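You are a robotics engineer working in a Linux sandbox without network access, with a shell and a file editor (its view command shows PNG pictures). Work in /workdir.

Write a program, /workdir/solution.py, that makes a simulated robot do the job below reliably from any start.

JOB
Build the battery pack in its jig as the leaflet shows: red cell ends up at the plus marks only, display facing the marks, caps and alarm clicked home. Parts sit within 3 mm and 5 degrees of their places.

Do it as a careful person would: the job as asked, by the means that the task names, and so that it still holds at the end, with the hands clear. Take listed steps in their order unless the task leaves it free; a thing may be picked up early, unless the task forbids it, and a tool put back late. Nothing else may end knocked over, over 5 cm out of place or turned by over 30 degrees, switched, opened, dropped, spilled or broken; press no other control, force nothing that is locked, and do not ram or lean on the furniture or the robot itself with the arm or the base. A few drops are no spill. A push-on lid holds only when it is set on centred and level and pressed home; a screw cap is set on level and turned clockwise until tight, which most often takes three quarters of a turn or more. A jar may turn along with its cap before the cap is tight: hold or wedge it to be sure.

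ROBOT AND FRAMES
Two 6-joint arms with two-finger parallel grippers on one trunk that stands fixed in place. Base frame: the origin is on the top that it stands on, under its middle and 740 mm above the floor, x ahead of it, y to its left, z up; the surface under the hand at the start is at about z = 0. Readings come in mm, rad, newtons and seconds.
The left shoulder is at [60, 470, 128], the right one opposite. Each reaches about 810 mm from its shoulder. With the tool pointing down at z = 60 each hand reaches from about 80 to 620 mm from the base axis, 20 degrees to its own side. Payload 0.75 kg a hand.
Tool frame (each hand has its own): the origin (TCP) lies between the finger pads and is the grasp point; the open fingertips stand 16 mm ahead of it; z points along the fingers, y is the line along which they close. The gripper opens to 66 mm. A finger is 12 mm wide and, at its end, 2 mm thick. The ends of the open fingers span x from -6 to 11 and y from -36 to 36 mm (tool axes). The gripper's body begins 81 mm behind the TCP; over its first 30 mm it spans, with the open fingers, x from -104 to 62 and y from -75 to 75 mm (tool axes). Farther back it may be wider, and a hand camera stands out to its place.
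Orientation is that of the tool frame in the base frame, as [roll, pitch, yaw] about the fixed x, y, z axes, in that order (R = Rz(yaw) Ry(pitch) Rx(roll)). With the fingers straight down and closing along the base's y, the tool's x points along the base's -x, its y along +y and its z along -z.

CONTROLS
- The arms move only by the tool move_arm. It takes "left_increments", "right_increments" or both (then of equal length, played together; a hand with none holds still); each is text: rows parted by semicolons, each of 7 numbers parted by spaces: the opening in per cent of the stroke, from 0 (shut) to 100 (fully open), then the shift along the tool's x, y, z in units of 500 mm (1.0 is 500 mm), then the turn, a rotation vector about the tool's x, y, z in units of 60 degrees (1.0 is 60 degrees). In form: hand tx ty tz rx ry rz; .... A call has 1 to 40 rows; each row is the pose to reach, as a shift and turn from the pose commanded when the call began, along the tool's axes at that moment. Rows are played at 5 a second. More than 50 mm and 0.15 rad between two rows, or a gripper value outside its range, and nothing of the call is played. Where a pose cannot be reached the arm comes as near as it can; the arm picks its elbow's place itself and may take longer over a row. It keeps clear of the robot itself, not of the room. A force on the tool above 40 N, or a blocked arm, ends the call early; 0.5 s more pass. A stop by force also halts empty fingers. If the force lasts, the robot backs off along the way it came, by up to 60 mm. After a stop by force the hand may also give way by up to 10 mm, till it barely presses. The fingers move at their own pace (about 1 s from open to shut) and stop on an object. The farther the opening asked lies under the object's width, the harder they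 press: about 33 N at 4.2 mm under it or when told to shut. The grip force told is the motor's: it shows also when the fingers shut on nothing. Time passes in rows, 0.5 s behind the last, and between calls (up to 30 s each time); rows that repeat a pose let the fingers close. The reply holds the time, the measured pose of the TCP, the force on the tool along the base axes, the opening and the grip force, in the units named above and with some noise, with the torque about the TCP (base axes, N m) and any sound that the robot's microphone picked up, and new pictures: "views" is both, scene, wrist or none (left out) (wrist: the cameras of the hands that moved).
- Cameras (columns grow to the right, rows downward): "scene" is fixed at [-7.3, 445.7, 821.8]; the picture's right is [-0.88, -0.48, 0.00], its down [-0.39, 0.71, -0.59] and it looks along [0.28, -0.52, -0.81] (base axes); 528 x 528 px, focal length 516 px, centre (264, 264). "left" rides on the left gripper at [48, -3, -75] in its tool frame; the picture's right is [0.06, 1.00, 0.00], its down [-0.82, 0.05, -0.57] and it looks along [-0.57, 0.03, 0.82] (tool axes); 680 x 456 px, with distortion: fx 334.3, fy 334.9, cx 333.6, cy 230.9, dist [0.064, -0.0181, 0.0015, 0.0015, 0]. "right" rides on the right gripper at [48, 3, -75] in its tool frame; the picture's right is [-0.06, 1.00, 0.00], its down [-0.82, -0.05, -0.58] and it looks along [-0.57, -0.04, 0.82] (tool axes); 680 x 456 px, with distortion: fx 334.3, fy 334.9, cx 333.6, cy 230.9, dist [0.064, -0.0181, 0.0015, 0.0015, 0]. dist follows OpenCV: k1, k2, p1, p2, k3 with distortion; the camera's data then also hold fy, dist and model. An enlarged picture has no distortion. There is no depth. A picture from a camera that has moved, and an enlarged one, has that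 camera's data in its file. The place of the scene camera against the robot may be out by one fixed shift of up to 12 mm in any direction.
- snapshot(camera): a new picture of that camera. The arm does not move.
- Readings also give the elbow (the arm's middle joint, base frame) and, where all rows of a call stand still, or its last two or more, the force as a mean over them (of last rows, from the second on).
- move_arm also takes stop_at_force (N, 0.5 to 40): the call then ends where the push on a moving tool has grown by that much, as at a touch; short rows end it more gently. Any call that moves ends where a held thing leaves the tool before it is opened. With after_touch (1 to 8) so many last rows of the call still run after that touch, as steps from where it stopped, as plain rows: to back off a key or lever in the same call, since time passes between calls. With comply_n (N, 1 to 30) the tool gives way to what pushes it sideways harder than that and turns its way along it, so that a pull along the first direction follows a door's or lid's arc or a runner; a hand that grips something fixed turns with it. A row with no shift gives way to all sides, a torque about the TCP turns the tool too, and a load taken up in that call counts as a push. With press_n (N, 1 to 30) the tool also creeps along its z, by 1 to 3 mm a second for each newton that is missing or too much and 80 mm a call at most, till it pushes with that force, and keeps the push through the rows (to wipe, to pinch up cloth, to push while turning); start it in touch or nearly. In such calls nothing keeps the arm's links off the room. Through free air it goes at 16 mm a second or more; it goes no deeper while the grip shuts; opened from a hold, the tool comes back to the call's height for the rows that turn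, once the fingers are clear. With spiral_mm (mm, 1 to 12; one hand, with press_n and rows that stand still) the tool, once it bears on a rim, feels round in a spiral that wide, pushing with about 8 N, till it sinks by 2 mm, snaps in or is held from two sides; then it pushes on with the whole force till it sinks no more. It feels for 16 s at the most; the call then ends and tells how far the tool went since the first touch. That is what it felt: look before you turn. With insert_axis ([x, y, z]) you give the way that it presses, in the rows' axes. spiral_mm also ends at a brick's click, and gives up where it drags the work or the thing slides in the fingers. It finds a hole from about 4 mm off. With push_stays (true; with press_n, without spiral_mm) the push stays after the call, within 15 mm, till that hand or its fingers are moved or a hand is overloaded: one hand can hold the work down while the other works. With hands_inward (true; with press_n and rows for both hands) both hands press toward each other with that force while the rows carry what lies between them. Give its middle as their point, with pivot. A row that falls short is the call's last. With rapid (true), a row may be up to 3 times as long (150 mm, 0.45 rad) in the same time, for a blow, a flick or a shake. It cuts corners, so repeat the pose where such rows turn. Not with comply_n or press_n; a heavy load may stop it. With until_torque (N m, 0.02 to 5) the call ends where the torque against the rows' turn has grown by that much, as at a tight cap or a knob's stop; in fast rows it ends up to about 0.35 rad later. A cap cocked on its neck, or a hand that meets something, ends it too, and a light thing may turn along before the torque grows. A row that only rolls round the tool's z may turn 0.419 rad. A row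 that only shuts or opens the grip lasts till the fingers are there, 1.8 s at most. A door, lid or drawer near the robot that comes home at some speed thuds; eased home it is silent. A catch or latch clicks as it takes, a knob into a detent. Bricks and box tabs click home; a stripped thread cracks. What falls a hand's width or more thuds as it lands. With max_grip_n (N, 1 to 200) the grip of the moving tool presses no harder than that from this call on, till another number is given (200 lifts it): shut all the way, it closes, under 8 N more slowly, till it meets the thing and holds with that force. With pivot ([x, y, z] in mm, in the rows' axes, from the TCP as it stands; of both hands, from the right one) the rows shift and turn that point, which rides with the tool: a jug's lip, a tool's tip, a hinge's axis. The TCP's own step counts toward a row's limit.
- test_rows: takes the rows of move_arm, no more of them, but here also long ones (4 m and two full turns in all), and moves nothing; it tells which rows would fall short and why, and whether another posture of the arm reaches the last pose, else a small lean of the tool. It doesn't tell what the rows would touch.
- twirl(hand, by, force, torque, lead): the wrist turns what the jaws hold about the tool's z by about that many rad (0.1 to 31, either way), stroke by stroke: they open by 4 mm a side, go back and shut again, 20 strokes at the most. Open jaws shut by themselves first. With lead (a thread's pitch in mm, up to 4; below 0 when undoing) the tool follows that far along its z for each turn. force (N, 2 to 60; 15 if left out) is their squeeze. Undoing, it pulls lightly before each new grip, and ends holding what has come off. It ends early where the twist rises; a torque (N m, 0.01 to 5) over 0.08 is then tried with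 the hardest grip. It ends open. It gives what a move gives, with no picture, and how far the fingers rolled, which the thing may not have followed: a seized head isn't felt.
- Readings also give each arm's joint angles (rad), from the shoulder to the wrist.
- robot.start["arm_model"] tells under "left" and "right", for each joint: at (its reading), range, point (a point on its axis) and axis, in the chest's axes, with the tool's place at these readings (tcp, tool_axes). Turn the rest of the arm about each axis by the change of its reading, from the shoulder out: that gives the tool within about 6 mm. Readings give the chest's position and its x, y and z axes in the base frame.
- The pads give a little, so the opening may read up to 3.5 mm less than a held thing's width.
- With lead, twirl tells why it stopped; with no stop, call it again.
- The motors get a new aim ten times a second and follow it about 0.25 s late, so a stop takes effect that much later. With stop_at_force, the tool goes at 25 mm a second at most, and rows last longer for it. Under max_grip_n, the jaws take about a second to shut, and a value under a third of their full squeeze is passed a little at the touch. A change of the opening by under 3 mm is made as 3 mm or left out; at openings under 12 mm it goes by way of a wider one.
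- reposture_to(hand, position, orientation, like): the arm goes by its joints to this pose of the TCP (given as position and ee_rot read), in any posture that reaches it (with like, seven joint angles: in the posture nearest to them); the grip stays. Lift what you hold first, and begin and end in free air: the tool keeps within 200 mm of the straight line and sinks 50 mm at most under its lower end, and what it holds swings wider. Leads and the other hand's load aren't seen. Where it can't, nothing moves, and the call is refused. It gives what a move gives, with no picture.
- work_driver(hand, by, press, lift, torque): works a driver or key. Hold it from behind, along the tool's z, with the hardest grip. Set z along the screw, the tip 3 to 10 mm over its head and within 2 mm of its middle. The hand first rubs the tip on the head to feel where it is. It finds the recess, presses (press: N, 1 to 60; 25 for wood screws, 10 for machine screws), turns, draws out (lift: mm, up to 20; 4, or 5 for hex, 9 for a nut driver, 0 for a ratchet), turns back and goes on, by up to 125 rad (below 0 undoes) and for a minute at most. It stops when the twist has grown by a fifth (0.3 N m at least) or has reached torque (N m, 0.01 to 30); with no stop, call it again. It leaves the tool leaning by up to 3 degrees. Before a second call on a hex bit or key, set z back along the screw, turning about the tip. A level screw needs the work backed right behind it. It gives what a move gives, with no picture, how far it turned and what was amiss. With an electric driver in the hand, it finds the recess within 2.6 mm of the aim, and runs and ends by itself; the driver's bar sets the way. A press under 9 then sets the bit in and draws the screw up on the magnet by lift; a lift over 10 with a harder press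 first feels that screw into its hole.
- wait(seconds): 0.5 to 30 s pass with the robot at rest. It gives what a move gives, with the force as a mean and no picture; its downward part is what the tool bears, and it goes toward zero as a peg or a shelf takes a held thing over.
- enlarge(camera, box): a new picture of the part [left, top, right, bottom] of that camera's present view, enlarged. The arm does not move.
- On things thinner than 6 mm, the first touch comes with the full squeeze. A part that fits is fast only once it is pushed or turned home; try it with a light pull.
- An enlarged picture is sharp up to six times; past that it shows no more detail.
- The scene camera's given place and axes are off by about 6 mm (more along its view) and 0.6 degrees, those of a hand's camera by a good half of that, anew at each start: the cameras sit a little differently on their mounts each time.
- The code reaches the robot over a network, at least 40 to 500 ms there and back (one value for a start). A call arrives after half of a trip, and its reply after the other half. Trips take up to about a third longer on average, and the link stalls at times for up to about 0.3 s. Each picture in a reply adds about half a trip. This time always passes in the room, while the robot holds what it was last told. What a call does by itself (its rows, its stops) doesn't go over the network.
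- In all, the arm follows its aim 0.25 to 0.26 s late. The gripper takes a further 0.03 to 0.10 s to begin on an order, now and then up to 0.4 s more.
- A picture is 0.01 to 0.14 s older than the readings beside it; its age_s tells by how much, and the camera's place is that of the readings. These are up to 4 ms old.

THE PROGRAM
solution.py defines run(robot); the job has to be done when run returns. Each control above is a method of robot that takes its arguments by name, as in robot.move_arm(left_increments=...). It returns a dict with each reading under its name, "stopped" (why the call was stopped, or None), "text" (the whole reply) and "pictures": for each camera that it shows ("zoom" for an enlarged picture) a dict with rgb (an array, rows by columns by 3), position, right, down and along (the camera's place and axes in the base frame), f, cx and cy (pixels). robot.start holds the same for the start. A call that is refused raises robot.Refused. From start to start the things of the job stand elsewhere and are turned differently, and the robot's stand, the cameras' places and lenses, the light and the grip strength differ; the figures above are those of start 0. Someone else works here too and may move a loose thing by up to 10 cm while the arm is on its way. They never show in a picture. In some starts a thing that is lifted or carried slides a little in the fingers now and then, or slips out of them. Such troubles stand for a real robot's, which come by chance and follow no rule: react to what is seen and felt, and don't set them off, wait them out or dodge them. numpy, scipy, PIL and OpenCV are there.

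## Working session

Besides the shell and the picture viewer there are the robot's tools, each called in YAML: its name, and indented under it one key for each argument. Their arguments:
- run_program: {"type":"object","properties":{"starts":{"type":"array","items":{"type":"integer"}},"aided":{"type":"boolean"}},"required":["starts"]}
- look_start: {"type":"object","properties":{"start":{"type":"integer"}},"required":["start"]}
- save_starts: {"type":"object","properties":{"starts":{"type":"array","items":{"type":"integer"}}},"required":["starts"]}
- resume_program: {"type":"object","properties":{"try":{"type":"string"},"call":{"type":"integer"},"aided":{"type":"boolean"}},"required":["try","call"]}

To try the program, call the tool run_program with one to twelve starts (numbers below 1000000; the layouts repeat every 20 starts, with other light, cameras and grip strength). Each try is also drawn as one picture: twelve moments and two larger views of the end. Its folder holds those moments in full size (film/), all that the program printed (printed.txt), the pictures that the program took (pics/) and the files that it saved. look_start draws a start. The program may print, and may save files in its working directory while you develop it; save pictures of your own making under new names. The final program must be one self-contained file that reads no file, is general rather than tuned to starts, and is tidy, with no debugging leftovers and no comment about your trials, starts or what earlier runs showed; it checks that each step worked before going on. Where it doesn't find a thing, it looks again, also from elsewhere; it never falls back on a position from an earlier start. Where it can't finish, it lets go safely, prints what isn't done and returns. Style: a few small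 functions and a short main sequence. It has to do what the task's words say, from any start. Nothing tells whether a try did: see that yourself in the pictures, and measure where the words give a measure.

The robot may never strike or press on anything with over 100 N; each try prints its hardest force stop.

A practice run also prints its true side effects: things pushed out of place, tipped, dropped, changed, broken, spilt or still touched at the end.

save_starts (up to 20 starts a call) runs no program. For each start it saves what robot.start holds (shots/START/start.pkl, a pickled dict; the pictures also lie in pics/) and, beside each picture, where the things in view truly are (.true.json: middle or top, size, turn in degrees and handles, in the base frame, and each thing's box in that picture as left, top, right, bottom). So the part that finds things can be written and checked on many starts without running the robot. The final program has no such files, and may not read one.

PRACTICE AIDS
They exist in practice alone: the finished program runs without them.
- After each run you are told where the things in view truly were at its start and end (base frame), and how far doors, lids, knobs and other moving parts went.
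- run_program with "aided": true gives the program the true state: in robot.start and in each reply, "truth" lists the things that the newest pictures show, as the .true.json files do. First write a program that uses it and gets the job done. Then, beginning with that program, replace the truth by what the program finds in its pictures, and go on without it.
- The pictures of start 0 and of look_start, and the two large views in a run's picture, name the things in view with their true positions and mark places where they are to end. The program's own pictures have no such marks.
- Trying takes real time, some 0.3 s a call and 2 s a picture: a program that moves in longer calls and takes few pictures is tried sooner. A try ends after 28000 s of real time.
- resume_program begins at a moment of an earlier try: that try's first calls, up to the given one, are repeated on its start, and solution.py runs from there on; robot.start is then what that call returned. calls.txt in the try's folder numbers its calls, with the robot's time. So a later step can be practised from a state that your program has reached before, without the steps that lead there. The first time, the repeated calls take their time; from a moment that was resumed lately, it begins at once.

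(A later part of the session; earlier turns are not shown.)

```bash
cd /workdir; cat src/a_geom.py src/b_shape.py src/c_parts.py src/d_fit.py
```

```text
from functools import lru_cache
from itertools import product

import cv2
import numpy as np
from numpy.linalg import inv, norm
from scipy.ndimage import gaussian_filter1d, maximum_filter1d
from scipy.spatial.transform import Rotation

X, Y, Z = np.eye(3)
RNG = np.random.default_rng(0)


class Trouble(Exception):
    """A step that did not work out."""


# ---------------------------------------------------------------- poses
# 4 x 4 matrices in mm, angles in degrees. These functions also take stacks of them.

def pose(shift=(0, 0, 0), rot=np.eye(3)):
    out = np.zeros(np.broadcast_shapes(np.shape(shift)[:-1], rot.shape[:-2]) + (4, 4))
    out[..., :3, :3], out[..., :3, 3], out[..., 3, 3] = rot, shift, 1
    return out


def turn(axis, degrees):
    v = np.radians(degrees)[..., None] * axis
    return pose(rot=Rotation.from_rotvec(v.reshape(-1, 3)).as_matrix().reshape(v.shape + (3,)))


def apply(t, points):
    return np.asarray(points, float) @ t[..., :3, :3].swapaxes(-1, -2) + (t[:3, 3] if t.ndim == 2 else t[..., None, :3, 3])


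def step(v):
    """The pose of six numbers: a shift and a rotation vector."""
    return pose(v[..., :3]) @ turn(v[..., 3:], 1.0)


def unstep(t):
    spin = Rotation.from_matrix(t[..., :3, :3].reshape(-1, 3, 3)).as_rotvec(degrees=True)
    return np.concatenate([t[..., :3, 3], spin.reshape(t.shape[:-2] + (3,))], -1)


def unit(v):
    return v / np.maximum(norm(v, axis=-1, keepdims=True), 1e-9)


def angle(a, b):
    return np.degrees(np.arccos(np.clip((unit(a) * unit(b)).sum(-1), -1, 1)))


# ---------------------------------------------------------------- shapes

PAINT = dict(wood=(202, 169, 134), mat=(112, 162, 137), black=(52, 52, 52), dark=(15, 15, 15),
             grey=(122, 122, 122), white=(215, 215, 210), silver=(198, 192, 186), teal=(50, 105, 108),
             red=(205, 68, 62), yellow=(190, 157, 46), pcb=(68, 148, 92), orange=(225, 125, 50),
             amber=(200, 145, 40), blue=(62, 108, 190))
HUE = {name: i for i, name in enumerate(PAINT)}


def tones(rgb):
    """Red against green, blue against green and brightness, all as logarithms."""
    logs = np.log(np.asarray(rgb, np.float32) + 20)
    return logs @ np.float32([[1, 0, 0.15], [-1, -1, 0.15], [0, 1, 0.15]])


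TONES = tones(list(PAINT.values()))


def box(paint, size, z0, z1, at=(0, 0), bevel=0.0):
    half = np.array(size) / 2
    return [(*(at - half), z0, *(at + half), z1, HUE[paint], 0, bevel)]


def disc(paint, width, z0, z1, at=(0, 0), bevel=0.0):
    return [box(paint, (width, width), z0, z1, at)[0][:7] + (1, bevel)]


def walls(paint, outer, inner, z0, z1, at=(0, 0)):
    (ox, oy), (ix, iy) = outer, inner
    return [solid for s in (-1, 1) for solid in
            box(paint, ((ox - ix) / 2, oy), z0, z1, (at[0] + s * (ox + ix) / 4, at[1]))
            + box(paint, (ix, (oy - iy) / 2), z0, z1, (at[0], at[1] + s * (oy + iy) / 4))]


class Shape:
    """Upright boxes and cylinders, with sample points along their edges."""

    def __init__(self, solids, spacing=1.5):
        table = np.array(solids, float)
        self.solids = solids
        self.lo, self.hi = table[:, :3], table[:, 3:6]
        self.paint, self.round, self.bevel = table[:, 6].astype(int), table[:, 7] > 0, table[:, 8]
        self.mid, self.half = (self.lo + self.hi) / 2, (self.hi - self.lo) / 2
        self.bounds = np.array([self.lo.min(0), self.hi.max(0)])
        self.corners = np.array(np.meshgrid(*self.bounds.T)).reshape(3, -1).T
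        self.spacing = spacing
        point, n1, n2, owner = (np.concatenate(c) for c in zip(*self.outline()))
        e = 0.01
        a, b, across = (self.gaps(point + e * i * n1 + e * j * n2) < 0 for i, j in ((1, -1), (-1, 1), (1, 1)))
        ridge = ~(a | b | across).any(1)
        seam = (a.any(1) ^ b.any(1)) & ~((a | b) & (self.paint == self.paint[owner, None])).any(1)
        real = ridge | seam
        self.edges = point[real], n1[real], n2[real], owner[real]

    def outline(self):
        for i, (mid, half) in enumerate(zip(self.mid, self.half)):
            def spread(length):
                n = int(np.clip(length / self.spacing, 1, 70))
                return (np.arange(n)[:, None] + 0.5) / n
            if self.round[i]:
                a = spread(max(2 * np.pi * half[0], 10 * self.spacing)) * 2 * np.pi
                out = np.cos(a) * X + np.sin(a) * Y
                lines = [(mid + out * half[0] + s * half[2] * Z, out, s * Z) for s in (-1, 1)]
            else:
                lines = [(mid + half * (a * u + b * v + (2 * spread(2 * half @ w) - 1) * w), a * u, b * v)
                         for u, v, w in ((X, Y, Z), (Y, Z, X), (Z, X, Y)) if half @ w > 0.6
                         for a in (-1, 1) for b in (-1, 1)]
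            for p, n1, n2 in lines:
                yield p, n1 + 0 * p, n2 + 0 * p, np.full(len(p), i)

    def gaps(self, points):
        """Distance from each point to each solid; below zero inside."""
        d = np.abs(points[:, None] - self.mid)
        q = d - self.half
        if self.round.any():
            q[:, self.round, 0] = np.hypot(d[:, self.round, 0], d[:, self.round, 1]) - self.half[self.round, 0]
            q[:, self.round, 1] = -1e3
        return np.linalg.norm(np.maximum(q, 0), axis=2) + np.minimum(q.max(2), 0)

    def skin(self, count):
        """Points spread over the outside, with their normals and paints."""
        points = RNG.uniform(self.bounds[0] - 0.5, self.bounds[1] + 0.5, (150 * count, 3))
        gaps = self.gaps(points)
        near = np.flatnonzero(np.abs(gaps.min(1) - 0.25) < 0.25)[:count]
        points, gaps = points[near], gaps[near]
        normals = unit(np.transpose([self.gaps(points + 0.01 * axis).min(1) - gaps.min(1) for axis in (X, Y, Z)]))
        return points - 0.5 * normals, normals, self.paint[gaps.argmin(1)]

    def cast(self, eye, rays):
        """How far along each ray the shape is met, and the paint there."""
        far, paint = np.full(len(rays), np.inf), np.zeros(len(rays), int)
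        per = 1 / np.where(np.abs(rays) < 1e-9, 1e-9, rays)
        a, b = (self.bounds[0] - eye) * per, (self.bounds[1] - eye) * per
        use = np.flatnonzero(np.minimum(a, b).max(1) <= np.maximum(a, b).min(1))
        if len(use):
            enter, leave = [], []
            for k in range(3):
                a, b = np.outer(per[use, k], self.lo[:, k] - eye[k]), np.outer(per[use, k], self.hi[:, k] - eye[k])
                enter.append(np.minimum(a, b))
                leave.append(np.maximum(a, b))
            if self.round.any():
                flat, to = rays[use, :2], self.mid[self.round, :2] - eye[:2]
                aa, bb = (flat ** 2).sum(1, keepdims=True) + 1e-12, flat @ to.T
                root = bb ** 2 - aa * ((to ** 2).sum(1) - self.half[self.round, 0] ** 2)
                reach = np.sign(root) * np.sqrt(np.abs(root))
                enter[0][:, self.round], leave[0][:, self.round] = (bb - reach) / aa, (bb + reach) / aa
            enter = np.maximum(np.maximum(enter[0], enter[1]), enter[2])
            enter[(enter > np.minimum(np.minimum(leave[0], leave[1]), leave[2])) | (enter < 0)] = np.inf
            far[use], paint[use] = enter.min(1), self.paint[enter.argmin(1)]
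        return far, paint

    def edges_from(self, eye):
        """Edge points as sharp corners and as they look rounded, and their directions, with the cylinders' flanks."""
        point, n1, n2, owner = self.edges
        ray, along = unit(point - eye), np.cross(n1, n2)
        facing = np.c_[(ray * n1).sum(1), (ray * n2).sum(1)] < 0
        side = unit(np.cross(along, ray))
        side *= np.sign((side * (n1 + n2)).sum(1, keepdims=True))
        side = np.where(facing.all(1, keepdims=True), unit(n1 + n2), side)
        points, alongs = [point], [along]
        for i in np.flatnonzero(self.round & (self.half[:, 2] > 1)):
            to = eye - self.mid[i]
            spread = np.arccos(min(1, self.half[i, 0] / np.hypot(to[0], to[1])))
            height = np.arange(self.lo[i, 2] + 1, self.hi[i, 2] - self.bevel[i] - 0.5, self.spacing)[:, None] * Z
            for a in np.arctan2(to[1], to[0]) + np.array([-spread, spread]):
                points.append(self.mid[i] * (1, 1, 0) + self.half[i, 0] * (np.cos(a) * X + np.sin(a) * Y) + height)
                alongs.append(Z + 0 * height)
        rounded = point + self.bevel[owner, None] * (side - n1 - n2)
        return np.concatenate(points), np.concatenate([rounded] + points[1:]), np.concatenate(alongs)


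# ---------------------------------------------------------------- the kit
# Every frame has its origin at the middle of the underside, y along the pack towards its
# plus end, and x pointing away from the marks.

BOARD_TOP, PITCH, PIN_Y = 9.2, 25.0, 83.5
ENDS = (1, -1)


def case_solids():
    s = walls("black", (28, 153.4), (22.6, 147.6), BOARD_TOP, 38.7) + box("black", (22.6, 147.6), BOARD_TOP, 13.2)
    for k in range(6):
        at = (-14.2, (2.5 - k) * PITCH)
        s += box("black", (22.6, 2.4), 13.2, 38.7, (0, at[1] + PITCH / 2)) if k else []
        s += box("white" if k % 2 else "red", (0.4, 10.2), 27.9, 31.1, at)
        s += [] if k % 2 else box("red", (0.4, 3.2), 24.4, 34.6, at)
    for end in ENDS:
        s += box("black", (28, 13.3), BOARD_TOP, 66.5, (0, 83.35 * end), 0.6)
        s += disc("silver", 4.8, 66.5, 94, (0, PIN_Y * end), 2.2)
    return s


def board_solids():
    """The project board with its jig, holders and rails."""
    s = box("mat", (255.7, 545.6), BOARD_TOP - 0.6, BOARD_TOP, (45, 0))
    s += walls("grey", (40.7, 193.1), (29.5, 181.5), BOARD_TOP, 19.7)
    s += walls("grey", (11.5, 27.3), (4.4, 19.7), BOARD_TOP, 16.2, (3.3, -189.9))
    for k in range(6):
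        s += walls("grey", (28.7, 28.7), (22.7, 22.7), BOARD_TOP, 22.8, (60 * (k // 3) - 17, 45 * (k % 3) + 142.2))
    for end in ENDS:
        s += box("grey", (104.8, 8), BOARD_TOP, 17.7, (111.1, 50 * end - 112), 0.6)
    return s


def cell_solids():
    return (disc("silver", 16.3, 0, 0.1) + disc("teal", 19.5, 0.1, 1.1) + disc("teal", 21.2, 1.1, 58.2)
            + disc("red", 21.2, 58.2, 69) + disc("red", 19.5, 69, 69.9) + disc("silver", 8.8, 69.9, 70))


def spacer_solids():
    s = walls("yellow", (28, 153), (22, 147), 2.4, 10.6)
    for k in range(-2, 3):
        s += box("yellow", (22, 3), 2.4, 10.6, (0, k * PITCH))
    for end in ENDS:
        s += box("yellow", (28, 14), 0, 16, (0, PIN_Y * end)) + disc("dark", 5.6, -0.02, 16.02, (0, PIN_Y * end))
    return s


def contact_solids():
    s = box("pcb", (28, 181), 0, 3) + walls("white", (9.4, 24.4), (4, 19), 3, 10, (0, -32))
    s += box("amber", (13.8, 22), 3, 9.8, (0, 40)) + box("amber", (8, 15.6), 9.8, 16.9, (0, 40))
    for k in range(-2, 3):
        s += box("silver", (4.2, 42.2), 3, 3.2, (-10.5 if k % 2 else 10.5, k * PITCH))
    return s + [solid for end in ENDS for solid in disc("dark", 5.8, -0.02, 3.02, (0, PIN_Y * end))]


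def lock_cap_solids():
    return disc("orange", 16, 0, 13) + disc("orange", 13, 13, 14.5) + disc("dark", 6, -0.02, 1)


def alarm_solids():
    s = box("black", (12.8, 38), 6, 30, bevel=1.0) + box("silver", (3.6, 18.4), 0, 6)
    s += box("red", (0.5, 30.3), 12.3, 26, (-6.65, 0))
    return s + [solid for end in ENDS for solid in disc("grey", 9, 30, 30.3, (0, 9.1 * end))]


def socket_cap_solids():
    return (box("blue", (13.4, 21), 0, 8.9) + box("blue", (13.2, 20.8), 8.9, 16.8, bevel=0.8)
            + box("dark", (10.5, 18), -0.02, 1))


class Kind:
    """A kind of part: its shape, the ways it can lie, and the ways it can be pinched.

    lies are its turns about y at rest. folds is in how many turns about z it looks the same.
    A pinch is (point, closing axis, width, cost). The part meets its seat entry mm above home.
    """

    def __init__(self, name, solids, count, lies, folds, entry, pinches, clicks=False):
        self.name, self.shape, self.count = name, Shape(solids), count
        self.pinches, self.entry, self.clicks = pinches, entry, clicks
        self.skin = self.shape.skin(400)
        self.twins = turn(Z, np.arange(folds) * 360 / folds)
        self.middle = self.shape.bounds[1, 2] / 2 * Z
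        turns = turn(Y, np.array(lies)) @ pose(-self.middle)
        self.rests = pose(-apply(turns, self.shape.corners)[..., 2].min(1)[:, None] * Z) @ turns


class Part:
    """One part. Its place is in the tool's frame while an arm holds it, and else in the base frame."""

    def __init__(self, kind, at):
        self.kind, self.place, self.origin, self.arm, self.seat = kind, at, at, None, None

    @property
    def at(self):
        return self.arm.tool @ self.place if self.arm else self.place

    @at.setter
    def at(self, at):
        self.place = inv(self.arm.tool) @ at if self.arm else at

    @property
    def middle(self):
        return apply(self.at, self.kind.middle)


BOARD = Shape(board_solids() + case_solids(), 2.0)
STAND = Shape(disc("grey", 96, 0, 90) + disc("grey", 64, 90, 450, (-10, 0))
              + box("black", (320, 220), 0, 30, (10, 470)) + box("black", (320, 220), 0, 30, (10, -470)), 20)
CELL = Kind("cell", cell_solids(), 6, (0, 180, 90), 24, 25.5,
            [(z * Z, Y, 21, cost) for z, cost in ((12, 0), (22, 0.3), (35, 2), (48, 0.3), (58, 0))])
SPACER = Kind("spacer", spacer_solids(), 1, (0,), 2, 27.5, [((0, y, 6), X, 28, abs(y) / 12) for y in (0, -25, 25, -50, 50)])
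CONTACT = Kind("contact board", contact_solids(), 1, (0,), 1, 10.3,
               [(0.5 * Z, X, 28, 0), ((0, 36, 8.5), X, 13.8, 3), ((0, -28, 8.5), X, 9.4, 5)])
LOCK_CAP = Kind("lock cap", lock_cap_solids(), 2, (0, 180, 90), 24, 7.3, [(7.25 * Z, Y, 16, 0), (7.25 * Z, Z, 14.5, 4)], True)
ALARM = Kind("alarm", alarm_solids(), 1, (0, 90, -90, 180), 1, 6,
             [(21 * Z, X, 12.8, 0), (15.1 * Z, Z, 30.2, 6)] + [((x, 0, 19), Y, 38, 1 + abs(x)) for x in (0, -3, 3)], True)
SOCKET_CAP = Kind("socket cap", socket_cap_solids(), 1, (0, 90, 180), 2, 7,
                  [(9 * Z, X, 13.4, 0), (8.4 * Z, Z, 16.8, 5)] + [((x, 0, 9), Y, 21, abs(x)) for x in (0, -3, 3)], True)
KINDS = (CELL, SPACER, CONTACT, LOCK_CAP, ALARM, SOCKET_CAP)

# The leaflet's steps: the kind of part, its seat, and the kind of part that it is aimed by (None for the board).
STEPS = [(CELL, pose((0, (k - 2.5) * PITCH, 13.2 if k % 2 else 83.2)) @ turn(Y, 180 * (k + 1)), None) for k in range(6)]
STEPS += [(SPACER, pose(66.5 * Z), None), (CONTACT, pose(83.7 * Z), SPACER)]
STEPS += [(LOCK_CAP, pose((0, PIN_Y * end, 86.7)), None) for end in ENDS]
STEPS += [(ALARM, pose((0, -32, 87.7)), CONTACT), (SOCKET_CAP, pose((0, 40, 93.5)), CONTACT)]


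# ---------------------------------------------------------------- pictures and fitting

def stated_pose(picture):
    axes = np.array([picture[k] for k in ("right", "down", "along")]).T
    return pose(picture["position"], Rotation.from_matrix(axes).as_matrix())


class View:
    """A picture without distortion, and the pose of the camera that took it."""

    def __init__(self, picture, at=None):
        self.rgb, self.f = picture["rgb"], picture["f"]
        self.centre = np.array([picture["cx"], picture["cy"]]) - 0.5
        if "dist" in picture:
            lens = np.array([[self.f, 0, self.centre[0]], [0, picture["fy"], self.centre[1]], [0, 0, 1]])
            plain = np.array([[self.f, 0, self.centre[0]], [0, self.f, self.centre[1]], [0, 0, 1]])
            self.rgb = cv2.undistort(self.rgb, lens, np.array(picture["dist"], float), None, plain)
        self.pose = stated_pose(picture) if at is None else at
        self.soft = cv2.GaussianBlur(np.float32(self.rgb), (0, 0), 0.7)
        self.open = (self.rgb.max(2) > 0).astype(np.uint8)
        self.open[:3] = self.open[-3:] = self.open[:, :3] = self.open[:, -3:] = 0

    @property
    def eye(self):
        return self.pose[:3, 3]

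    def project(self, points):
        p = apply(inv(self.pose), points)
        return self.centre + self.f * p[..., :2] / np.maximum(p[..., 2:], 1)

    def rays(self, pixels):
        flat = (np.asarray(pixels, float) - self.centre) / self.f
        return unit(np.concatenate([flat, np.ones_like(flat[..., :1])], -1) @ self.pose[:3, :3].T)

    def on_level(self, pixels, z):
        ray = self.rays(pixels)
        return self.eye + ray * (z - self.eye[2]) / np.minimum(ray[..., 2:], -0.05)

    def shows(self, pixels):
        return sample(self.open, pixels, cv2.INTER_NEAREST) > 0


def sample(image, pixels, mode=cv2.INTER_LINEAR):
    grid = np.float32(pixels) if pixels.ndim == 3 else np.float32(pixels)[:, None]
    if not grid.size:
        return np.zeros(pixels.shape[:-1] + image.shape[2:], image.dtype)
    out = cv2.remap(image, grid, None, mode)
    return out if pixels.ndim == 3 else out[:, 0]


def trace(bodies, eye, rays):
    """Range and paint of what each ray meets first, among the bodies and the table."""
    far = np.where(rays[:, 2] < 0, -eye[2] / np.minimum(rays[:, 2], -1e-9), np.inf)
    paint = np.full(len(rays), HUE["wood"])
    for shape, at in bodies:
        reach, hue = shape.cast(apply(inv(at), eye), rays @ at[:3, :3])
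        paint = np.where(reach < far, hue, paint)
        far = np.minimum(far, reach)
    return far, paint


def visible_edges(view, shape, at, others):
    """Edge points of a body that a view should show: place, pixel, normal and the paints on both sides."""
    corner, point, along = shape.edges_from(apply(inv(at), view.eye))
    corner, point, along = apply(at, corner), apply(at, point), along @ at[:3, :3].T
    pixel = view.project(corner)
    run = view.project(corner + 0.1 * along) - pixel
    reach = np.linalg.norm(corner - view.eye, axis=1)
    keep = np.flatnonzero(view.shows(pixel) & (np.linalg.norm(run, axis=1) * reach > 0.03 * view.f))
    bodies = [(shape, at)] + list(others)
    keep = keep[trace(bodies, view.eye, unit(corner[keep] - view.eye))[0] > reach[keep] - 0.5]
    point, pixel, normal, scale = point[keep], pixel[keep], unit(run[keep, ::-1] * (1, -1)), view.f / reach[keep]
    beside = np.concatenate([pixel + k * normal for k in (-3, -1, 1, 3)])
    paint = trace(bodies, view.eye, view.rays(beside))[1].reshape(4, -1).T
    keep = (paint[:, 0] == paint[:, 1]) & (paint[:, 2] == paint[:, 3]) & ((paint[:, 1] != paint[:, 2]) | (scale > 2.5))
    return point[keep], view.project(point[keep]), normal[keep], paint[keep, 1:3]


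def edge_response(view, pixel, normal, paints, span):
    """At every pixel step along each edge's normal: the gradient, and how like that edge it looks."""
    line = pixel[:, None] + np.arange(-span - 1, span + 2)[None, :, None] * normal[:, None]
    across = (normal[:, ::-1] * (1, -1))[:, None]
    profile = sum(sample(view.soft, line + k * across) for k in (-1.3, 0, 1.3)) / 3
    slope = tones(profile[:, 2:]) - tones(profile[:, :-2])
    wanted = TONES[paints[:, 1]] - TONES[paints[:, 0]]
    agree = np.clip(1.5 * (unit(slope) * unit(wanted)[:, None]).sum(2), 0, 1)
    agree = np.where(paints[:, :1] != paints[:, 1:], agree, 0.5)
    power, free = (slope ** 2).sum(2), sample(view.open, line, cv2.INTER_NEAREST)
    like = agree * power / (power + 0.07 ** 2) * free[:, 2:] * free[:, :-2]
    return np.linalg.norm(profile[:, 2:] - profile[:, :-2], axis=2), like


def edge_rows(view, point, normal, frame):
    """Pixels that each edge point moves along its normal per mm and degree that the frame moves."""
    local = apply(inv(view.pose), point)
    towards = np.c_[normal, -(normal * local[:, :2]).sum(1) / local[:, 2]] * (view.f / local[:, 2:])
    towards = towards @ view.pose[:3, :3].T @ frame[:3, :3]
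    return np.c_[towards, np.radians(np.cross(apply(inv(frame), point), towards))]


def nearest_peaks(strength, like, guess, width):
    """For each edge point the best gradient peak near the guess: its offset and its worth."""
    span = strength.shape[1] // 2
    left, mid, right = strength[:, :-2], strength[:, 1:-1], strength[:, 2:]
    peak = (mid >= left) & (mid > right)
    where = np.arange(1 - span, span) + 0.5 * (right - left) / np.maximum(2 * mid - left - right, 1e-6) * peak
    worth = peak * like[:, 1:-1] * np.exp(-0.5 * ((where - guess[:, None]) / width) ** 2)
    best = np.arange(len(mid)), worth.argmax(1)
    return where[best], worth[best]


def coarse_shift(rows, response, spread):
    """The pose change, searched from many draws of the prior, under which most edge points fall on edges."""
    rarity = ((rows @ np.linalg.inv(rows.T @ rows + np.linalg.inv(spread))) * rows).sum(1)
    pick = RNG.choice(len(rows), 400, p=rarity / rarity.sum())
    rows, response, span = rows[pick], np.pad(response[pick], ((0, 0), (1, 1))), response.shape[1] // 2 + 1
    prior, offsets = np.linalg.inv(spread), np.arange(-span, span + 1)
    outer = (rows[:, :, None] * rows[:, None]).reshape(-1, 36)
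    tries = (RNG.normal(size=(1500, 6)) * RNG.uniform(0, 1.4, (1500, 1))) @ np.linalg.cholesky(spread).T
    for blur, keep in zip(np.geomspace(max(span / 12, 1.5), 1.0, 5), (120, 60, 30, 15, 8)):
        mass = gaussian_filter1d(response, blur, axis=1, mode="constant")
        centre = gaussian_filter1d(response * offsets, blur, axis=1, mode="constant") / (mass + 1e-6)
        mass[:, [0, -1]] = 0
        for _ in range(4):
            index = np.arange(len(rows)), np.clip(np.rint(tries @ rows.T) + span, 0, 2 * span).astype(int)
            trust = mass[index] * blur
            best = np.argsort(0.002 * ((tries @ prior) * tries).sum(1) - np.sqrt(trust + 0.05).mean(1))[:keep]
            trust = trust[best] * 100 / len(rows) / blur ** 2
            pull = (trust * centre[index[0], index[1][best]]) @ rows
            tries = np.linalg.solve((trust @ outer).reshape(-1, 6, 6) + prior, pull[..., None])[..., 0]
    return tries[0]


def fit(shape, at, views, sigma, others=(), frame=None, coarse=True, edges=visible_edges):
    """Moves a body till its edges lie on those in the views.

    sigma is how unsure its pose is (mm and degrees, along and about the axes of frame).
    Returns the pose, the share of its edges that was found, and what the views tell of the pose.
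    """
    frame = at if frame is None else frame
    spread = np.diag(np.square(sigma, dtype=float)) if np.ndim(sigma) == 1 else sigma
    prior, total = np.linalg.inv(spread), np.zeros(6)
    share, info = 0.0, np.zeros((6, 6))
    for wide in ((True, False, False) if coarse else (False, False)):
        now = frame @ step(total) @ inv(frame) @ at
        seen = [(view, *edges(view, shape, now, others)) for view in views]
        seen = [s for s in seen if len(s[1]) > 3]
        if sum(len(s[1]) for s in seen) < 12:
            return at, 0.0, np.zeros((6, 6))
        rows = np.concatenate([edge_rows(s[0], s[1], s[3], frame @ pose(total[:3])) for s in seen])
        span = int(np.clip(2.5 * np.sqrt(((rows @ spread) * rows).sum(1)).mean() + 4, 8, 90)) if wide else 7
        strength, like = map(np.concatenate, zip(*(edge_response(s[0], *s[2:], span) for s in seen)))
        change = np.zeros(6)
        if wide:
            change = coarse_shift(rows, like ** 2, spread)
        for width in (3, 2.2, 1.6, 1.2, 1.2):
            where, worth = nearest_peaks(strength, like, rows @ change, width)
            trust = worth / max(1.0, worth.sum() / 40) / 0.6 ** 2
            info = (rows.T * trust) @ rows
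            change = np.linalg.solve(info + prior, (rows.T * trust) @ where - prior @ total)
        total = unstep(pose(total[:3]) @ step(change) @ step(np.r_[0, 0, 0, total[3:]]))
        share = worth.sum() / sum(np.where(s[4][:, 0] == s[4][:, 1], 0.5, 1.0).sum() for s in seen)
    return frame @ step(total) @ inv(frame) @ at, share, info
```

```bash
cd /workdir; cat src/e_hand.py src/f_arm.py src/g_bench.py src/h_see.py
```

```text
# ---------------------------------------------------------------- the hand (tool axes)

TIP, OPEN = 16.0, 66.0
# Sections of a finger: z, its x from and to, and its inner and outer face beyond half the opening.
FINGER = np.array([[TIP, -5.1, 5.1, 0.8, 2.1], [-18.7, -18.5, 11.8, 4.6, 16.7],
                   [-38.7, -26.3, 21.0, 6.8, 26.0], [-50, -30, 31, 7, 29], [-72, -24, 24, 7, 29]])
# The rest of the hand as boxes: rail, camera, mount and wrist.
PALM = [((-24, -78, -102), (30, 78, -73)), ((30, -12, -95), (64, 12, -68)),
        ((-106, -32, -135), (-40, 32, -92)), ((-38, -42, -235), (38, 42, -100))]


def finger_corners(opening, side, z):
    x0, x1, inner, outer = (np.interp(-z, -FINGER[:, 0], FINGER[:, k]) for k in range(1, 5))
    return np.array([(x, side * (opening / 2 + y), z) for x, y in ((x0, inner), (x1, inner), (x1, outer), (x0, outer))])


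def hand_points(opening):
    """Points on the outside of the hand, and for each its grade: fingertip, finger or palm."""
    sections = [finger_corners(opening, side, z) for side in ENDS for z in (TIP, 10, 2, -8, -18, -28, -38, -50, -62)]
    points = [np.r_[corners, (corners[::2] + corners[1::2]) / 2] for corners in sections]
    for lo, hi in PALM:
        grid = np.array(np.meshgrid(*(np.linspace(a, b, int((b - a) / 28) + 2) for a, b in zip(lo, hi)))).reshape(3, -1).T
        points.append(grid[((grid == lo) | (grid == hi)).any(1)])
    points = np.concatenate(points)
    return points, np.digitize(-points[:, 2], [0, 65])


def hide_fingers(view, tool, opening):
    for side in ENDS:
        for near, far in zip(FINGER[:-1, 0], FINGER[1:, 0]):
            corners = np.r_[finger_corners(opening, side, near), finger_corners(opening, side, far)]
            outline = cv2.convexHull(np.int32(np.rint(view.project(apply(tool, corners)))))
            cv2.fillConvexPoly(view.open, outline, 0)
            cv2.polylines(view.open, [outline], True, 0, int(view.f / 70))


def finger_edges(view, opening, tool, _others):
    """The outline of the fingertips, in the form that visible_edges gives."""
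    found = []
    for side in ENDS:
        tip, root = finger_corners(opening, side, TIP), finger_corners(opening, side, -18.7)
        middle = view.project(apply(tool, np.r_[tip, root].mean(0)))
        for a, b in ((tip[0], tip[1]), (tip[0], root[0]), (tip[2], root[2])):
            point = apply(tool, a + np.linspace(0.1, 0.9, 12)[:, None] * (b - a))
            pixel = view.project(point)
            normal = unit(pixel[-1] - pixel[0])[::-1] * (1, -1)
            normal *= np.sign(normal @ (pixel[0] - middle))
            found.append((point, pixel, normal + 0 * pixel, np.tile([HUE["black"], HUE["silver"]], (12, 1))))
    return [np.concatenate(column) for column in zip(*found)]


def true_mount(pictures, mount, opening):
    """The camera's pose on the hand, from where its pictures show the fingers."""
    views = [View(picture, mount) for picture in pictures]
    tool = np.eye(4)
    for sigma in ([5, 5, 6, 0.3, 0.3, 0.3], [2, 2, 3, 0.2, 0.2, 0.2]):
        tool, share, _ = fit(opening, tool, views, sigma, frame=mount, edges=finger_edges)
    return inv(tool) @ mount, share


# ---------------------------------------------------------------- the arms

SHOULDER = dict(left=(60, 470, 128), right=(60, -470, 128))
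LINKS = ((0 * Z, Z), (0 * Z, Y), (60 * X + 300 * Z, Y), (300 * Z, Z), (0 * Z, Y), (0 * Z, Z))
WRIST = 199.7
LEAN_BACK, STRETCH = -34, 28  # the least readings of shoulder and elbow; the room ends behind the shoulder
FRICTION = np.array([0.12, 0.6, 0.4, 0.13, 0.25, 0.18])  # how far each joint trails its aim
STIFFNESS = np.radians([43, 265, 227, 10, 37, 10])  # N m per degree
TOUCH = 7.5  # the upward force, as read, that friction alone does not explain
# How far the readings may be from the truth: joint zeros, flex per N m, the arm's foot, the tool.
ERRORS = np.ravel([[2.5] * 6, [0.01, 0.4, 0.6, 1.5, 1.5, 0.01], [12, 12, 3, 0.3, 0.3, 1.5], [3, 3, 3, 0.7, 0.7, 0.7]])
UNMODELLED = np.diag(np.square([1.0, 1.0, 1.0, 0.25, 0.25, 0.2]))


def chain(q):
    """The tool's pose from the shoulder, and each joint's place and axis."""
    at, places, axes = np.eye(4), [], []
    for k, (shift, axis) in enumerate(LINKS):
        at = at @ pose(shift) @ turn(axis, q[..., k])
        places.append(at[..., :3, 3])
        axes.append(at[..., :3, :3] @ axis)
    return at @ pose(WRIST * Z), np.stack(places, -2), np.stack(axes, -2)


def unchain(tool):
    """The joint angles for a tool pose from the shoulder; a stretched arm where it is too far."""
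    wrist = tool[..., :3, 3] - WRIST * tool[..., :3, 2]
    upper, kink, fore = norm(LINKS[2][0]), np.radians(angle(LINKS[2][0], Z)), norm(LINKS[3][0])
    bend = np.arccos(np.clip(((wrist ** 2).sum(-1) - upper ** 2 - fore ** 2) / (2 * upper * fore), -1, 1))
    lean = np.radians(angle(wrist, Z)) - np.arctan2(fore * np.sin(bend), upper + fore * np.cos(bend)) - kink
    waist, lean, bend = np.degrees([np.arctan2(wrist[..., 1], wrist[..., 0]), lean, bend + kink])
    m = turn(Y, -lean - bend) @ turn(Z, -waist) @ tool
    hand = np.degrees([np.arctan2(m[..., 1, 2], m[..., 0, 2]), np.arccos(np.clip(m[..., 2, 2], -1, 1)),
                       np.arctan2(m[..., 2, 1], -m[..., 2, 0])])
    return np.stack([waist, lean, bend, *hand], -1)


def levers(q, point):
    """Torque at each joint per newton of upward force at a point of the hand."""
    tool, places, axes = chain(q)
    return np.cross(axes, (tool @ pose(point))[..., None, :3, 3] - places)[..., 2] / 1000


def weight(q):
    return -7.4 * levers(q, -120 * Z)


def strain(q):
    """How awkward a posture is: near a joint's stop, leaning back, stretched, or with a straight wrist."""
    easy = np.array([[-150, -20, 62, -70, 50, -140], [150, 55, 150, 70, 108, 140]])
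    worst = np.array([[-170, -32, 36, -130, 18, -168], [170, 67, 172, 130, 121, 168]])
    return (20 * np.maximum((q[..., None, :] - easy) / (worst - easy), 0) ** 4).sum((-1, -2))


class Arm:
    """One arm: what it reads, where it truly is, and how to get it somewhere."""

    def __init__(self, robot, side):
        self.robot, self.side, self.foot = robot, side, pose(SHOULDER[side])
        self.errors, self.spread, self.sightings = 0 * ERRORS, np.diag(ERRORS ** 2), []
        self.held, self.local, self.clicked = None, np.eye(4), False
        self.note(robot.start)
        self.aim, self.opening, self.sag = self.q, OPEN, np.zeros(6)
        self.stated_mount = inv(self.read) @ stated_pose(robot.start["pictures"][side])
        self.mount = true_mount([robot.start["pictures"][side]], self.stated_mount, self.width)[0]

    def note(self, reply):
        turned = Rotation.from_euler("xyz", reply[self.side + "_ee_rot"]).as_matrix()
        self.read, self.width = pose(reply[self.side + "_position"], turned), reply[self.side + "_gripper_width"]
        self.q, self.force = unchain(inv(self.foot) @ self.read), np.array(reply[self.side + "_wrist_force"])
        heard = reply["text"].partition("heard:")[2].partition("\n")[0]
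        self.reply, self.clicked = reply, self.clicked or "snap" in heard or "click" in heard

    def model(self, q, errors=None):
        """The true pose of the tool at these joint readings."""
        zero, flex, foot, tool = np.split(self.errors if errors is None else errors, 4, axis=-1)
        return self.foot @ step(foot) @ chain(q + zero + flex * weight(q))[0] @ step(tool) @ self.local

    @property
    def tool(self):
        return self.model(self.q)

    def joints(self, tool):
        """The joint readings at which the tool truly has this pose."""
        zero, flex, foot, offset = np.split(self.errors, 4)
        q = plain = unchain(inv(self.foot @ step(foot)) @ tool @ inv(step(offset) @ self.local)) - zero
        for _ in range(2):
            q = plain - flex * weight(q)
        return q

    def misses(self, q, cameras):
        """How far these camera poses are from the model's, and how that changes with the model's errors."""
        nudged = self.errors + 0.01 * np.eye(len(ERRORS) + 1, len(ERRORS), -1)
        miss = unstep(inv(cameras) @ self.model(q, nudged[:, None]) @ self.mount)
        return miss[0], np.moveaxis(miss[1:] - miss[0], 0, -1) / 0.01

    def learn(self, camera, info):
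        """Refits the model with one more sighting of where the camera truly is. What is left over holds locally."""
        self.sightings.append((self.q, camera, info @ inv(np.eye(6) + UNMODELLED @ info)))
        q, cameras, trust = map(np.array, zip(*self.sightings))
        self.local = np.eye(4)
        for robust in (0, 0, 1, 1):
            miss, slope = self.misses(q, cameras)
            held = trust / (1 + robust * np.einsum("ni,nij,nj->n", miss, trust, miss) / 20)[:, None, None]
            pull = slope.swapaxes(1, 2) @ held
            self.spread = inv((pull @ slope).sum(0) + np.diag(ERRORS ** -2.0))
            self.errors = self.errors - self.spread @ ((pull @ miss[..., None]).sum(0)[:, 0] + self.errors / ERRORS ** 2)
        self.local = self.mount @ step(-UNMODELLED @ trust[-1] @ self.misses(q, cameras)[0][-1]) @ inv(self.mount)

    def doubt(self):
        """The covariance of the camera's pose, in its own axes."""
        slope = self.misses(self.q[None], self.tool @ self.mount)[1][0]
        return slope @ self.spread @ slope.T + UNMODELLED

    def play(self, aims, pace=45.0, **options):
        """Sends joint aims as rows of at most pace mm."""
        rows = []
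        for a, b in zip([self.aim, *aims], aims):
            shift, spin = norm(unstep(inv(chain(a)[0]) @ chain(b)[0]).reshape(2, 3), axis=1)
            n = int(max(shift / pace, spin / 6.0, np.abs(b - a).max() / 6.0)) + 1
            rows += list(np.linspace(a, b, n + 1)[1:])
        for first in range(0, len(rows), 18):
            part = np.array(rows[first:first + 18])
            moves = unstep(inv(chain(self.aim)[0]) @ chain(part)[0]) / np.repeat([500, 60], 3)
            text = "; ".join(" ".join(f"{v:.5f}" for v in (min(100 * self.opening / OPEN, 100), *move)) for move in moves)
            self.note(self.robot.move_arm(**{self.side + "_increments": text}, **options))
            self.aim = self.q if self.reply["stopped"] else part[-1]
            TRACE(self)
            if self.reply["stopped"]:
                raise Trouble(f"the {self.side} arm was stopped ({self.reply['stopped']})")

    def follow(self, path, pace=45.0):
        """Moves through these joint readings, aiming ahead by what friction and sag take off."""
        if (np.min(path, axis=0)[1:3] < (LEAN_BACK - 4, STRETCH - 1)).any():
            raise Trouble("the place is out of reach")
        aims, lead = [], np.clip(self.aim + self.sag - self.q, -FRICTION, FRICTION)
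        for move, q in zip(np.diff([self.q, *path], axis=0), path):
            lead = np.clip(lead + 4 * move, -FRICTION, FRICTION)
            aims.append(q - self.sag + lead)
        self.play(aims, pace)
        moved = (np.abs(lead) >= FRICTION) & (np.ptp([*path], axis=0) > 3)
        self.sag = np.clip(self.sag + 0.5 * moved * (self.q - path[-1]), -1, 1)

    def line(self, tool, pace=8.0):
        """Moves the tool straight to a pose."""
        here = self.tool
        move = unstep(inv(here) @ tool)
        parts = np.linspace(0, 1, int(norm(move) / (0.8 * pace)) + 3)[1:, None]
        self.follow(self.joints(here @ step(parts * move)), pace)

    def plumb(self, tool, point=TIP * Z, entry=0.0, firm=TOUCH, within=0.5):
        """Goes straight up or down to a pose in short steps, steering a point of the hand along the plumb line.

        The steps are shortest near both ends and entry mm above the pose. What bars the way is pushed
        straight down with up to firm newtons, or till it clicks. Gives the height that is left.
        """
        goal, steered, self.clicked = apply(tool, point), np.zeros(2), False
        first = left = apply(self.tool, point)[2] - goal[2]
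        self.line(pose((first - np.clip(first, -3, 3)) * Z) @ tool)
        for _ in range(150):
            here, before = apply(self.tool, point), left
            left = here[2] - goal[2]
            barred = self.force[2] > TOUCH and before - left < 0.5 and first > 0
            STEP(self, here - goal, unstep(self.tool @ inv(tool))[3:], barred)
            pushed = self.clicked and first > 0 or barred and self.force[2] > firm or norm(self.force) > 35
            if pushed or left * np.sign(first) < within:
                break
            if barred:
                change = -2.0 * levers(self.q, point) / STIFFNESS
            else:
                stride = np.clip(min(abs(left), abs(left - entry), abs(left - first) + 5) / 3, max(1, within), 8)
                play = np.repeat([0.8 * (0 < left < entry - 1), 0.2], 3)
                miss = np.r_[goal - here, unstep(tool @ inv(self.tool))[3:]]
                move = np.clip(0.7 * (miss - np.clip(miss, -play, play)), -1.5, 1.5) * (1, 1, 1, 0.4, 0.4, 0.4)
                move[2] = -np.sign(first) * (0.4 if 0 < left - entry < 5 and norm(miss[:2]) > 1.3 else stride)
                change = np.diff(self.joints(np.array([np.eye(4), pose(here) @ step(move) @ pose(-here)]) @ self.tool), axis=0)[0]
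                steered += move[:2]
            if norm(steered) > 25:
                raise Trouble(f"the {self.side} hand is caught on something")
            self.play([self.aim + change / 2, self.aim + change])
        return left

    def relax(self):
        """Stops pushing, and stays in place."""
        self.play([self.q - self.sag] * 2, 6)

    def grip(self, width):
        self.opening = width
        self.play([self.aim] * 3)

    def view(self, picture):
        tool = self.tool
        view = View(picture, tool @ self.mount @ inv(self.read @ self.stated_mount) @ stated_pose(picture))
        hide_fingers(view, tool, self.width)
        return view

    def look(self):
        self.play([self.aim], views="wrist")
        return self.view(self.reply["pictures"][self.side])

    def zoom(self, points):
        """An enlarged view that holds these points, as far as the camera has them in sight."""
        plain = self.robot.start["pictures"][self.side]
        size = np.array(plain["rgb"].shape[1::-1])
        local = apply(inv(self.tool @ self.mount), points)
        pixels = np.clip((plain["cx"], plain["cy"]) + plain["f"] * local[:, :2] / np.maximum(local[:, 2:], 1), 0, size)
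        half = size * np.clip((np.ptp(pixels, axis=0) / size).max() * 0.55, 1 / 10, 0.49)
        middle = np.clip((pixels.min(0) + pixels.max(0)) / 2, half, size - half)
        box = [int(v) for v in (*(middle - half), *(middle + half))]
        return self.view(self.robot.enlarge(camera=self.side, box=box)["pictures"]["zoom"])


# ---------------------------------------------------------------- the bench as a map of heights

GRID = np.stack(np.meshgrid(np.arange(-100, 760, 2.0), np.arange(-640, 640, 2.0), [0], indexing="ij"), -1)[:, :, 0]


def spot(points):
    """The map's indices under these points."""
    index = np.clip((points[..., :2] - GRID[0, 0, :2]) / 2 + 0.5, 0, np.array(GRID.shape[:2]) - 1).astype(int)
    return index[..., 0], index[..., 1]


def around(point, mm):
    return norm(GRID - point * (1, 1, 0), axis=2) < mm


def widen(image, mm):
    return cv2.dilate(image, cv2.getStructuringElement(cv2.MORPH_ELLIPSE, (2 * (mm // 2) + 1,) * 2))


def relief(bodies):
    top = np.zeros(GRID.shape[:2], np.float32)
    for shape, at in bodies:
        i, j = spot(apply(at, shape.corners))
        patch = np.s_[i.min():i.max() + 1, j.min():j.max() + 1]
        eye = at[:3, 3] + 1e6 * Z
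        far = shape.cast(apply(inv(at), eye), unit(GRID[patch].reshape(-1, 3) - eye) @ at[:3, :3])[0]
        top[patch] = np.maximum(top[patch], eye[2] - far.reshape(top[patch].shape))
    return top


class Bench:
    """All that is known: both arms, the board, the parts, and where other things stand."""

    def __init__(self, robot):
        self.robot, self.arms = robot, [Arm(robot, side) for side in SHOULDER]
        self.board, self.parts, self.clutter = None, [], relief([(STAND, np.eye(4))])
        self.mistaken = []  # the finds that a closer look did not bear out

    def bodies(self, *but):
        known = [(part.kind.shape, part.at) for part in self.parts if part not in but]
        return known if BOARD in but else known + [(BOARD, self.board)]

    def heights(self, *but):
        return np.maximum(self.clutter, relief(self.bodies(*but)))


def clearances(heights):
    """The heights as fingertips, fingers, palm and forearm have to keep them."""
    return np.array([widen(heights, side) + above for side, above in ((2, 0.7), (6, 4), (18, 8), (40, 25))])


def hand_cost(arm, tools, opening, clear):
    """How unwise each tool pose is, for the joints and for what the arm would come near."""
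    points, grade = hand_points(opening)
    q = arm.joints(tools)
    cost = strain(q)
    good = cost < 60
    points = apply(tools[good], points)
    under = spot(points)
    touch, near = ((clear[(grade + k, *under)] - points[..., 2]).max(1) for k in (0, 1))
    elbow, wrist = (chain(q[good])[1][:, 2:4] + arm.foot[:3, 3]).swapaxes(0, 1)
    forearm = np.linspace(elbow, wrist, 8, axis=1)
    touch = np.maximum(touch, (clear[3][spot(forearm)] + 20 - forearm[..., 2]).max(1))
    cost[good] += 15 * np.sqrt(np.maximum(touch, 0)) + 0.25 * np.clip(near, 0, 16)
    return np.where(good, cost, 1e3)


def parking(arm):
    return arm.foot @ turn(Z, -15 * np.sign(arm.foot[1, 3])) @ pose((260, 0, 110)) @ turn(Y, 180)


def park(bench, *arms):
    for arm in arms:
        if norm(arm.tool[:3, 3] - parking(arm)[:3, 3]) > 60:
            carry(bench, arm, parking(arm))


def travel(bench, arm, tool):
    """Parks the other arm and takes this one's tool to a pose, or as near above it as is safe."""
    park(bench, *(other for other in bench.arms if other is not arm))
    carry(bench, arm, tool)


def carry(bench, arm, tool):
    """Takes the tool towards a pose by its joints, keeping above whatever is in the way."""
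    ends = np.array([arm.q, arm.joints(tool)])
    tools = arm.model(np.linspace(*ends, int(np.ptp(ends, axis=0).max() / 2.5) + 2))
    points = hand_points(max(arm.width, arm.opening))[0]
    if arm.held:
        points = np.r_[points, apply(arm.held.place, arm.held.kind.skin[0])]
    points = apply(tools, points)
    rise = (np.maximum(widen(bench.heights(arm.held), 24), 72)[spot(points)] + 20 - points[..., 2]).max(1)
    rise = maximum_filter1d(np.clip(rise, 0, 150), 5)
    first, rise = rise[0], np.maximum(rise, gaussian_filter1d(rise, 2))
    path = arm.joints(pose(rise[:, None] * Z) @ tools)
    path[:, 1:3] = np.maximum(path[:, 1:3] + np.minimum(path[:, 1:2] - LEAN_BACK, 0), (LEAN_BACK, STRETCH))
    if first > 8:
        arm.plumb(pose(min(first, 45) * Z) @ arm.tool, within=4)
        arm.line(arm.model(path[0]), 15)
    arm.follow([*path[2:-1:2], path[-1]])


def vantage(bench, arm, point, distance, wish):
    """A tool pose near the wished turn from which the camera has a clear view of the point, and its cost."""
    yaw, lean, tip = np.meshgrid(np.arange(-180, 180, 15), np.arange(-45, 46, 15), np.arange(-30, 31, 15))
    turns = (wish @ turn(Z, yaw) @ turn(Y, lean) @ turn(X, tip)).reshape(-1, 4, 4)
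    turns = turns[angle(turns[:, :3, 2], -Z) < 50]
    tools = pose(point) @ turns @ pose(-arm.mount[:3, 3] - distance * apply(turn(Y, -18), Z))
    heights = bench.heights()
    sight = point + np.linspace(22, distance, 60)[:, None] * unit((tools @ arm.mount)[:, None, :3, 3] - point)
    cost = hand_cost(arm, tools, OPEN, clearances(np.maximum(heights, 45) + 15))
    cost += 20 * (widen(heights, 6)[spot(sight)] > sight[..., 2]).any(1)
    cost += (norm(unstep(inv(wish) @ turns)[:, 3:], axis=1) / 25) ** 2
    return tools[cost.argmin()], cost.min()


# ---------------------------------------------------------------- finding the board

# Where the left hand looks, from the board's middle, and how it is turned and leant. The right one mirrors it.
VIEWPOINTS = np.array([(-10, 90, 0, 0), (-50, 60, -70, -15), (-110, 90, -160, 0), (-160, 240, -90, 0),
                       (-150, 130, -20, 10), (-230, 240, 0, 0), (-50, 190, 70, 0), (-20, 150, 135, 0)])


def table_tones(view, z=0.0):
    """The picture laid onto the map, and where on the map it shows anything."""
    pixels = view.project(GRID + z * Z)
    return tones(sample(view.soft, pixels)), view.shows(pixels)


def find_board(view):
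    """The board's pose in a picture, and the share of its edges that was found."""
    tone, shown = table_tones(view, BOARD_TOP)
    green = shown & (tone[..., 0] < -0.14) & (tone[..., 1] < -0.02)
    evidence = np.float32(green - 0.5 * (shown & (tone[..., 0] > 0.05) & (tone[..., 1] < -0.12)))[::2, ::2]
    window = np.stack(np.mgrid[-80:81, -80:81, 0:1], -1)[:, :, 0] * 4.0
    found = []
    for yaw in range(0, 180, 3):
        inside = (np.abs(apply(turn(Z, -yaw), window)) <= BOARD.half[0] + Z).all(2)
        cover = cv2.filter2D(evidence, -1, np.float32(inside), borderType=cv2.BORDER_CONSTANT)
        found.append((cover.max(), yaw, GRID[::2, ::2].reshape(-1, 3)[cover.argmax()]))
    _, yaw, middle = max(found, key=lambda f: f[0])
    fits = []
    for flip in (0, 180):
        at = pose(middle) @ turn(Z, yaw + flip) @ pose(-BOARD.mid[0] * X)
        for sigma in ([15, 15, 6, 0.5, 0.5, 3], [4, 4, 4, 0.4, 0.4, 1]):
            at, share, _ = fit(BOARD, at, [view], sigma)
        fits.append((pose(at[:3, 3] * (1, 1, 0)) @ turn(Z, np.degrees(np.arctan2(at[1, 0], at[0, 0]))), share))
    return max(fits, key=lambda f: f[1])


def sight_board(bench, arm):
    """Takes a picture, and learns from the board in it where the arm truly is."""
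    arm.local = np.eye(4)
    view, doubt = arm.look(), arm.doubt()
    best = None, 0.0, None
    for wide in (1.5, 3, 12):
        at = fit(BOARD, bench.board, [view], wide * doubt, bench.bodies(BOARD), view.pose)[0]
        best = max(best, fit(BOARD, at, [view], 6 * UNMODELLED, bench.bodies(BOARD), view.pose), key=lambda f: f[1] - 0.03 * (f is not best))
        if best[1] > 0.45:
            break
    at, share, info = best
    DEBUG('  sight', arm.side, 'share %.2f' % share, unstep(inv(view.pose) @ bench.board @ inv(at) @ view.pose) if share else '', np.sqrt(np.diag(inv(info + inv(UNMODELLED)))) if share else '')
    if share > 0.33:
        arm.learn(bench.board @ inv(at) @ view.pose, info)
        view.pose = arm.tool @ arm.mount
    return view


def survey(bench, vary):
    """Pictures of the whole bench from both hands. With vary, they are taken from somewhat other places."""
    views = []
    for arm in bench.arms:
        side, taken, arm.opening = np.sign(arm.foot[1, 3]), [], OPEN
        for x, y, yaw, lean in VIEWPOINTS + vary * RNG.uniform(-25, 25, VIEWPOINTS.shape) * (1, 1, 1, 0):
            point = apply(bench.board, BOARD.mid[0]) + (x, side * y, 0)
            travel(bench, arm, vantage(bench, arm, point, 330, turn(Z, side * yaw) @ turn(Y, 180 + lean))[0])
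            taken.append((sight_board(bench, arm), arm.q))
        arm.local = np.eye(4)
        for view, q in taken:
            view.pose = arm.model(q) @ arm.mount
            views.append(view)
    return views


def find_clutter(bench, views):
    """Heights to keep off: the robot's stand, and wherever the views show something wide instead of bare table."""
    board = widen(np.uint8(relief([(BOARD, bench.board)]) > 0), 10)
    bare, seen = 0, 0
    for view in views:
        tone, shown = table_tones(view)
        wood = shown & (widen(board, 90) > board) & (norm(tone[..., :2] - TONES[HUE["wood"], :2], axis=2) < 0.15)
        if wood.sum() > 500:
            red, blue, bright = np.moveaxis(tone - np.median(tone[wood], axis=0), 2, 0)
            off = np.abs(red - blue) + 0.5 * np.abs(red + blue) + 0.4 * np.maximum(-bright - 0.05, 0)
            bare, seen = bare + (shown & (off < 0.1)), seen + shown
    other = cv2.medianBlur(np.uint8((bare < 0.3 * seen) > board), 7)
    other = cv2.morphologyEx(other, cv2.MORPH_OPEN, widen(np.pad(np.uint8([[1]]), 11), 22))
    depth = 2 * cv2.distanceTransform(widen(other, 4), cv2.DIST_L2, 3)
    return np.maximum(np.minimum(12 * depth, np.clip(1.6 * depth, 90, 150)), relief([(STAND, np.eye(4))]))
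```

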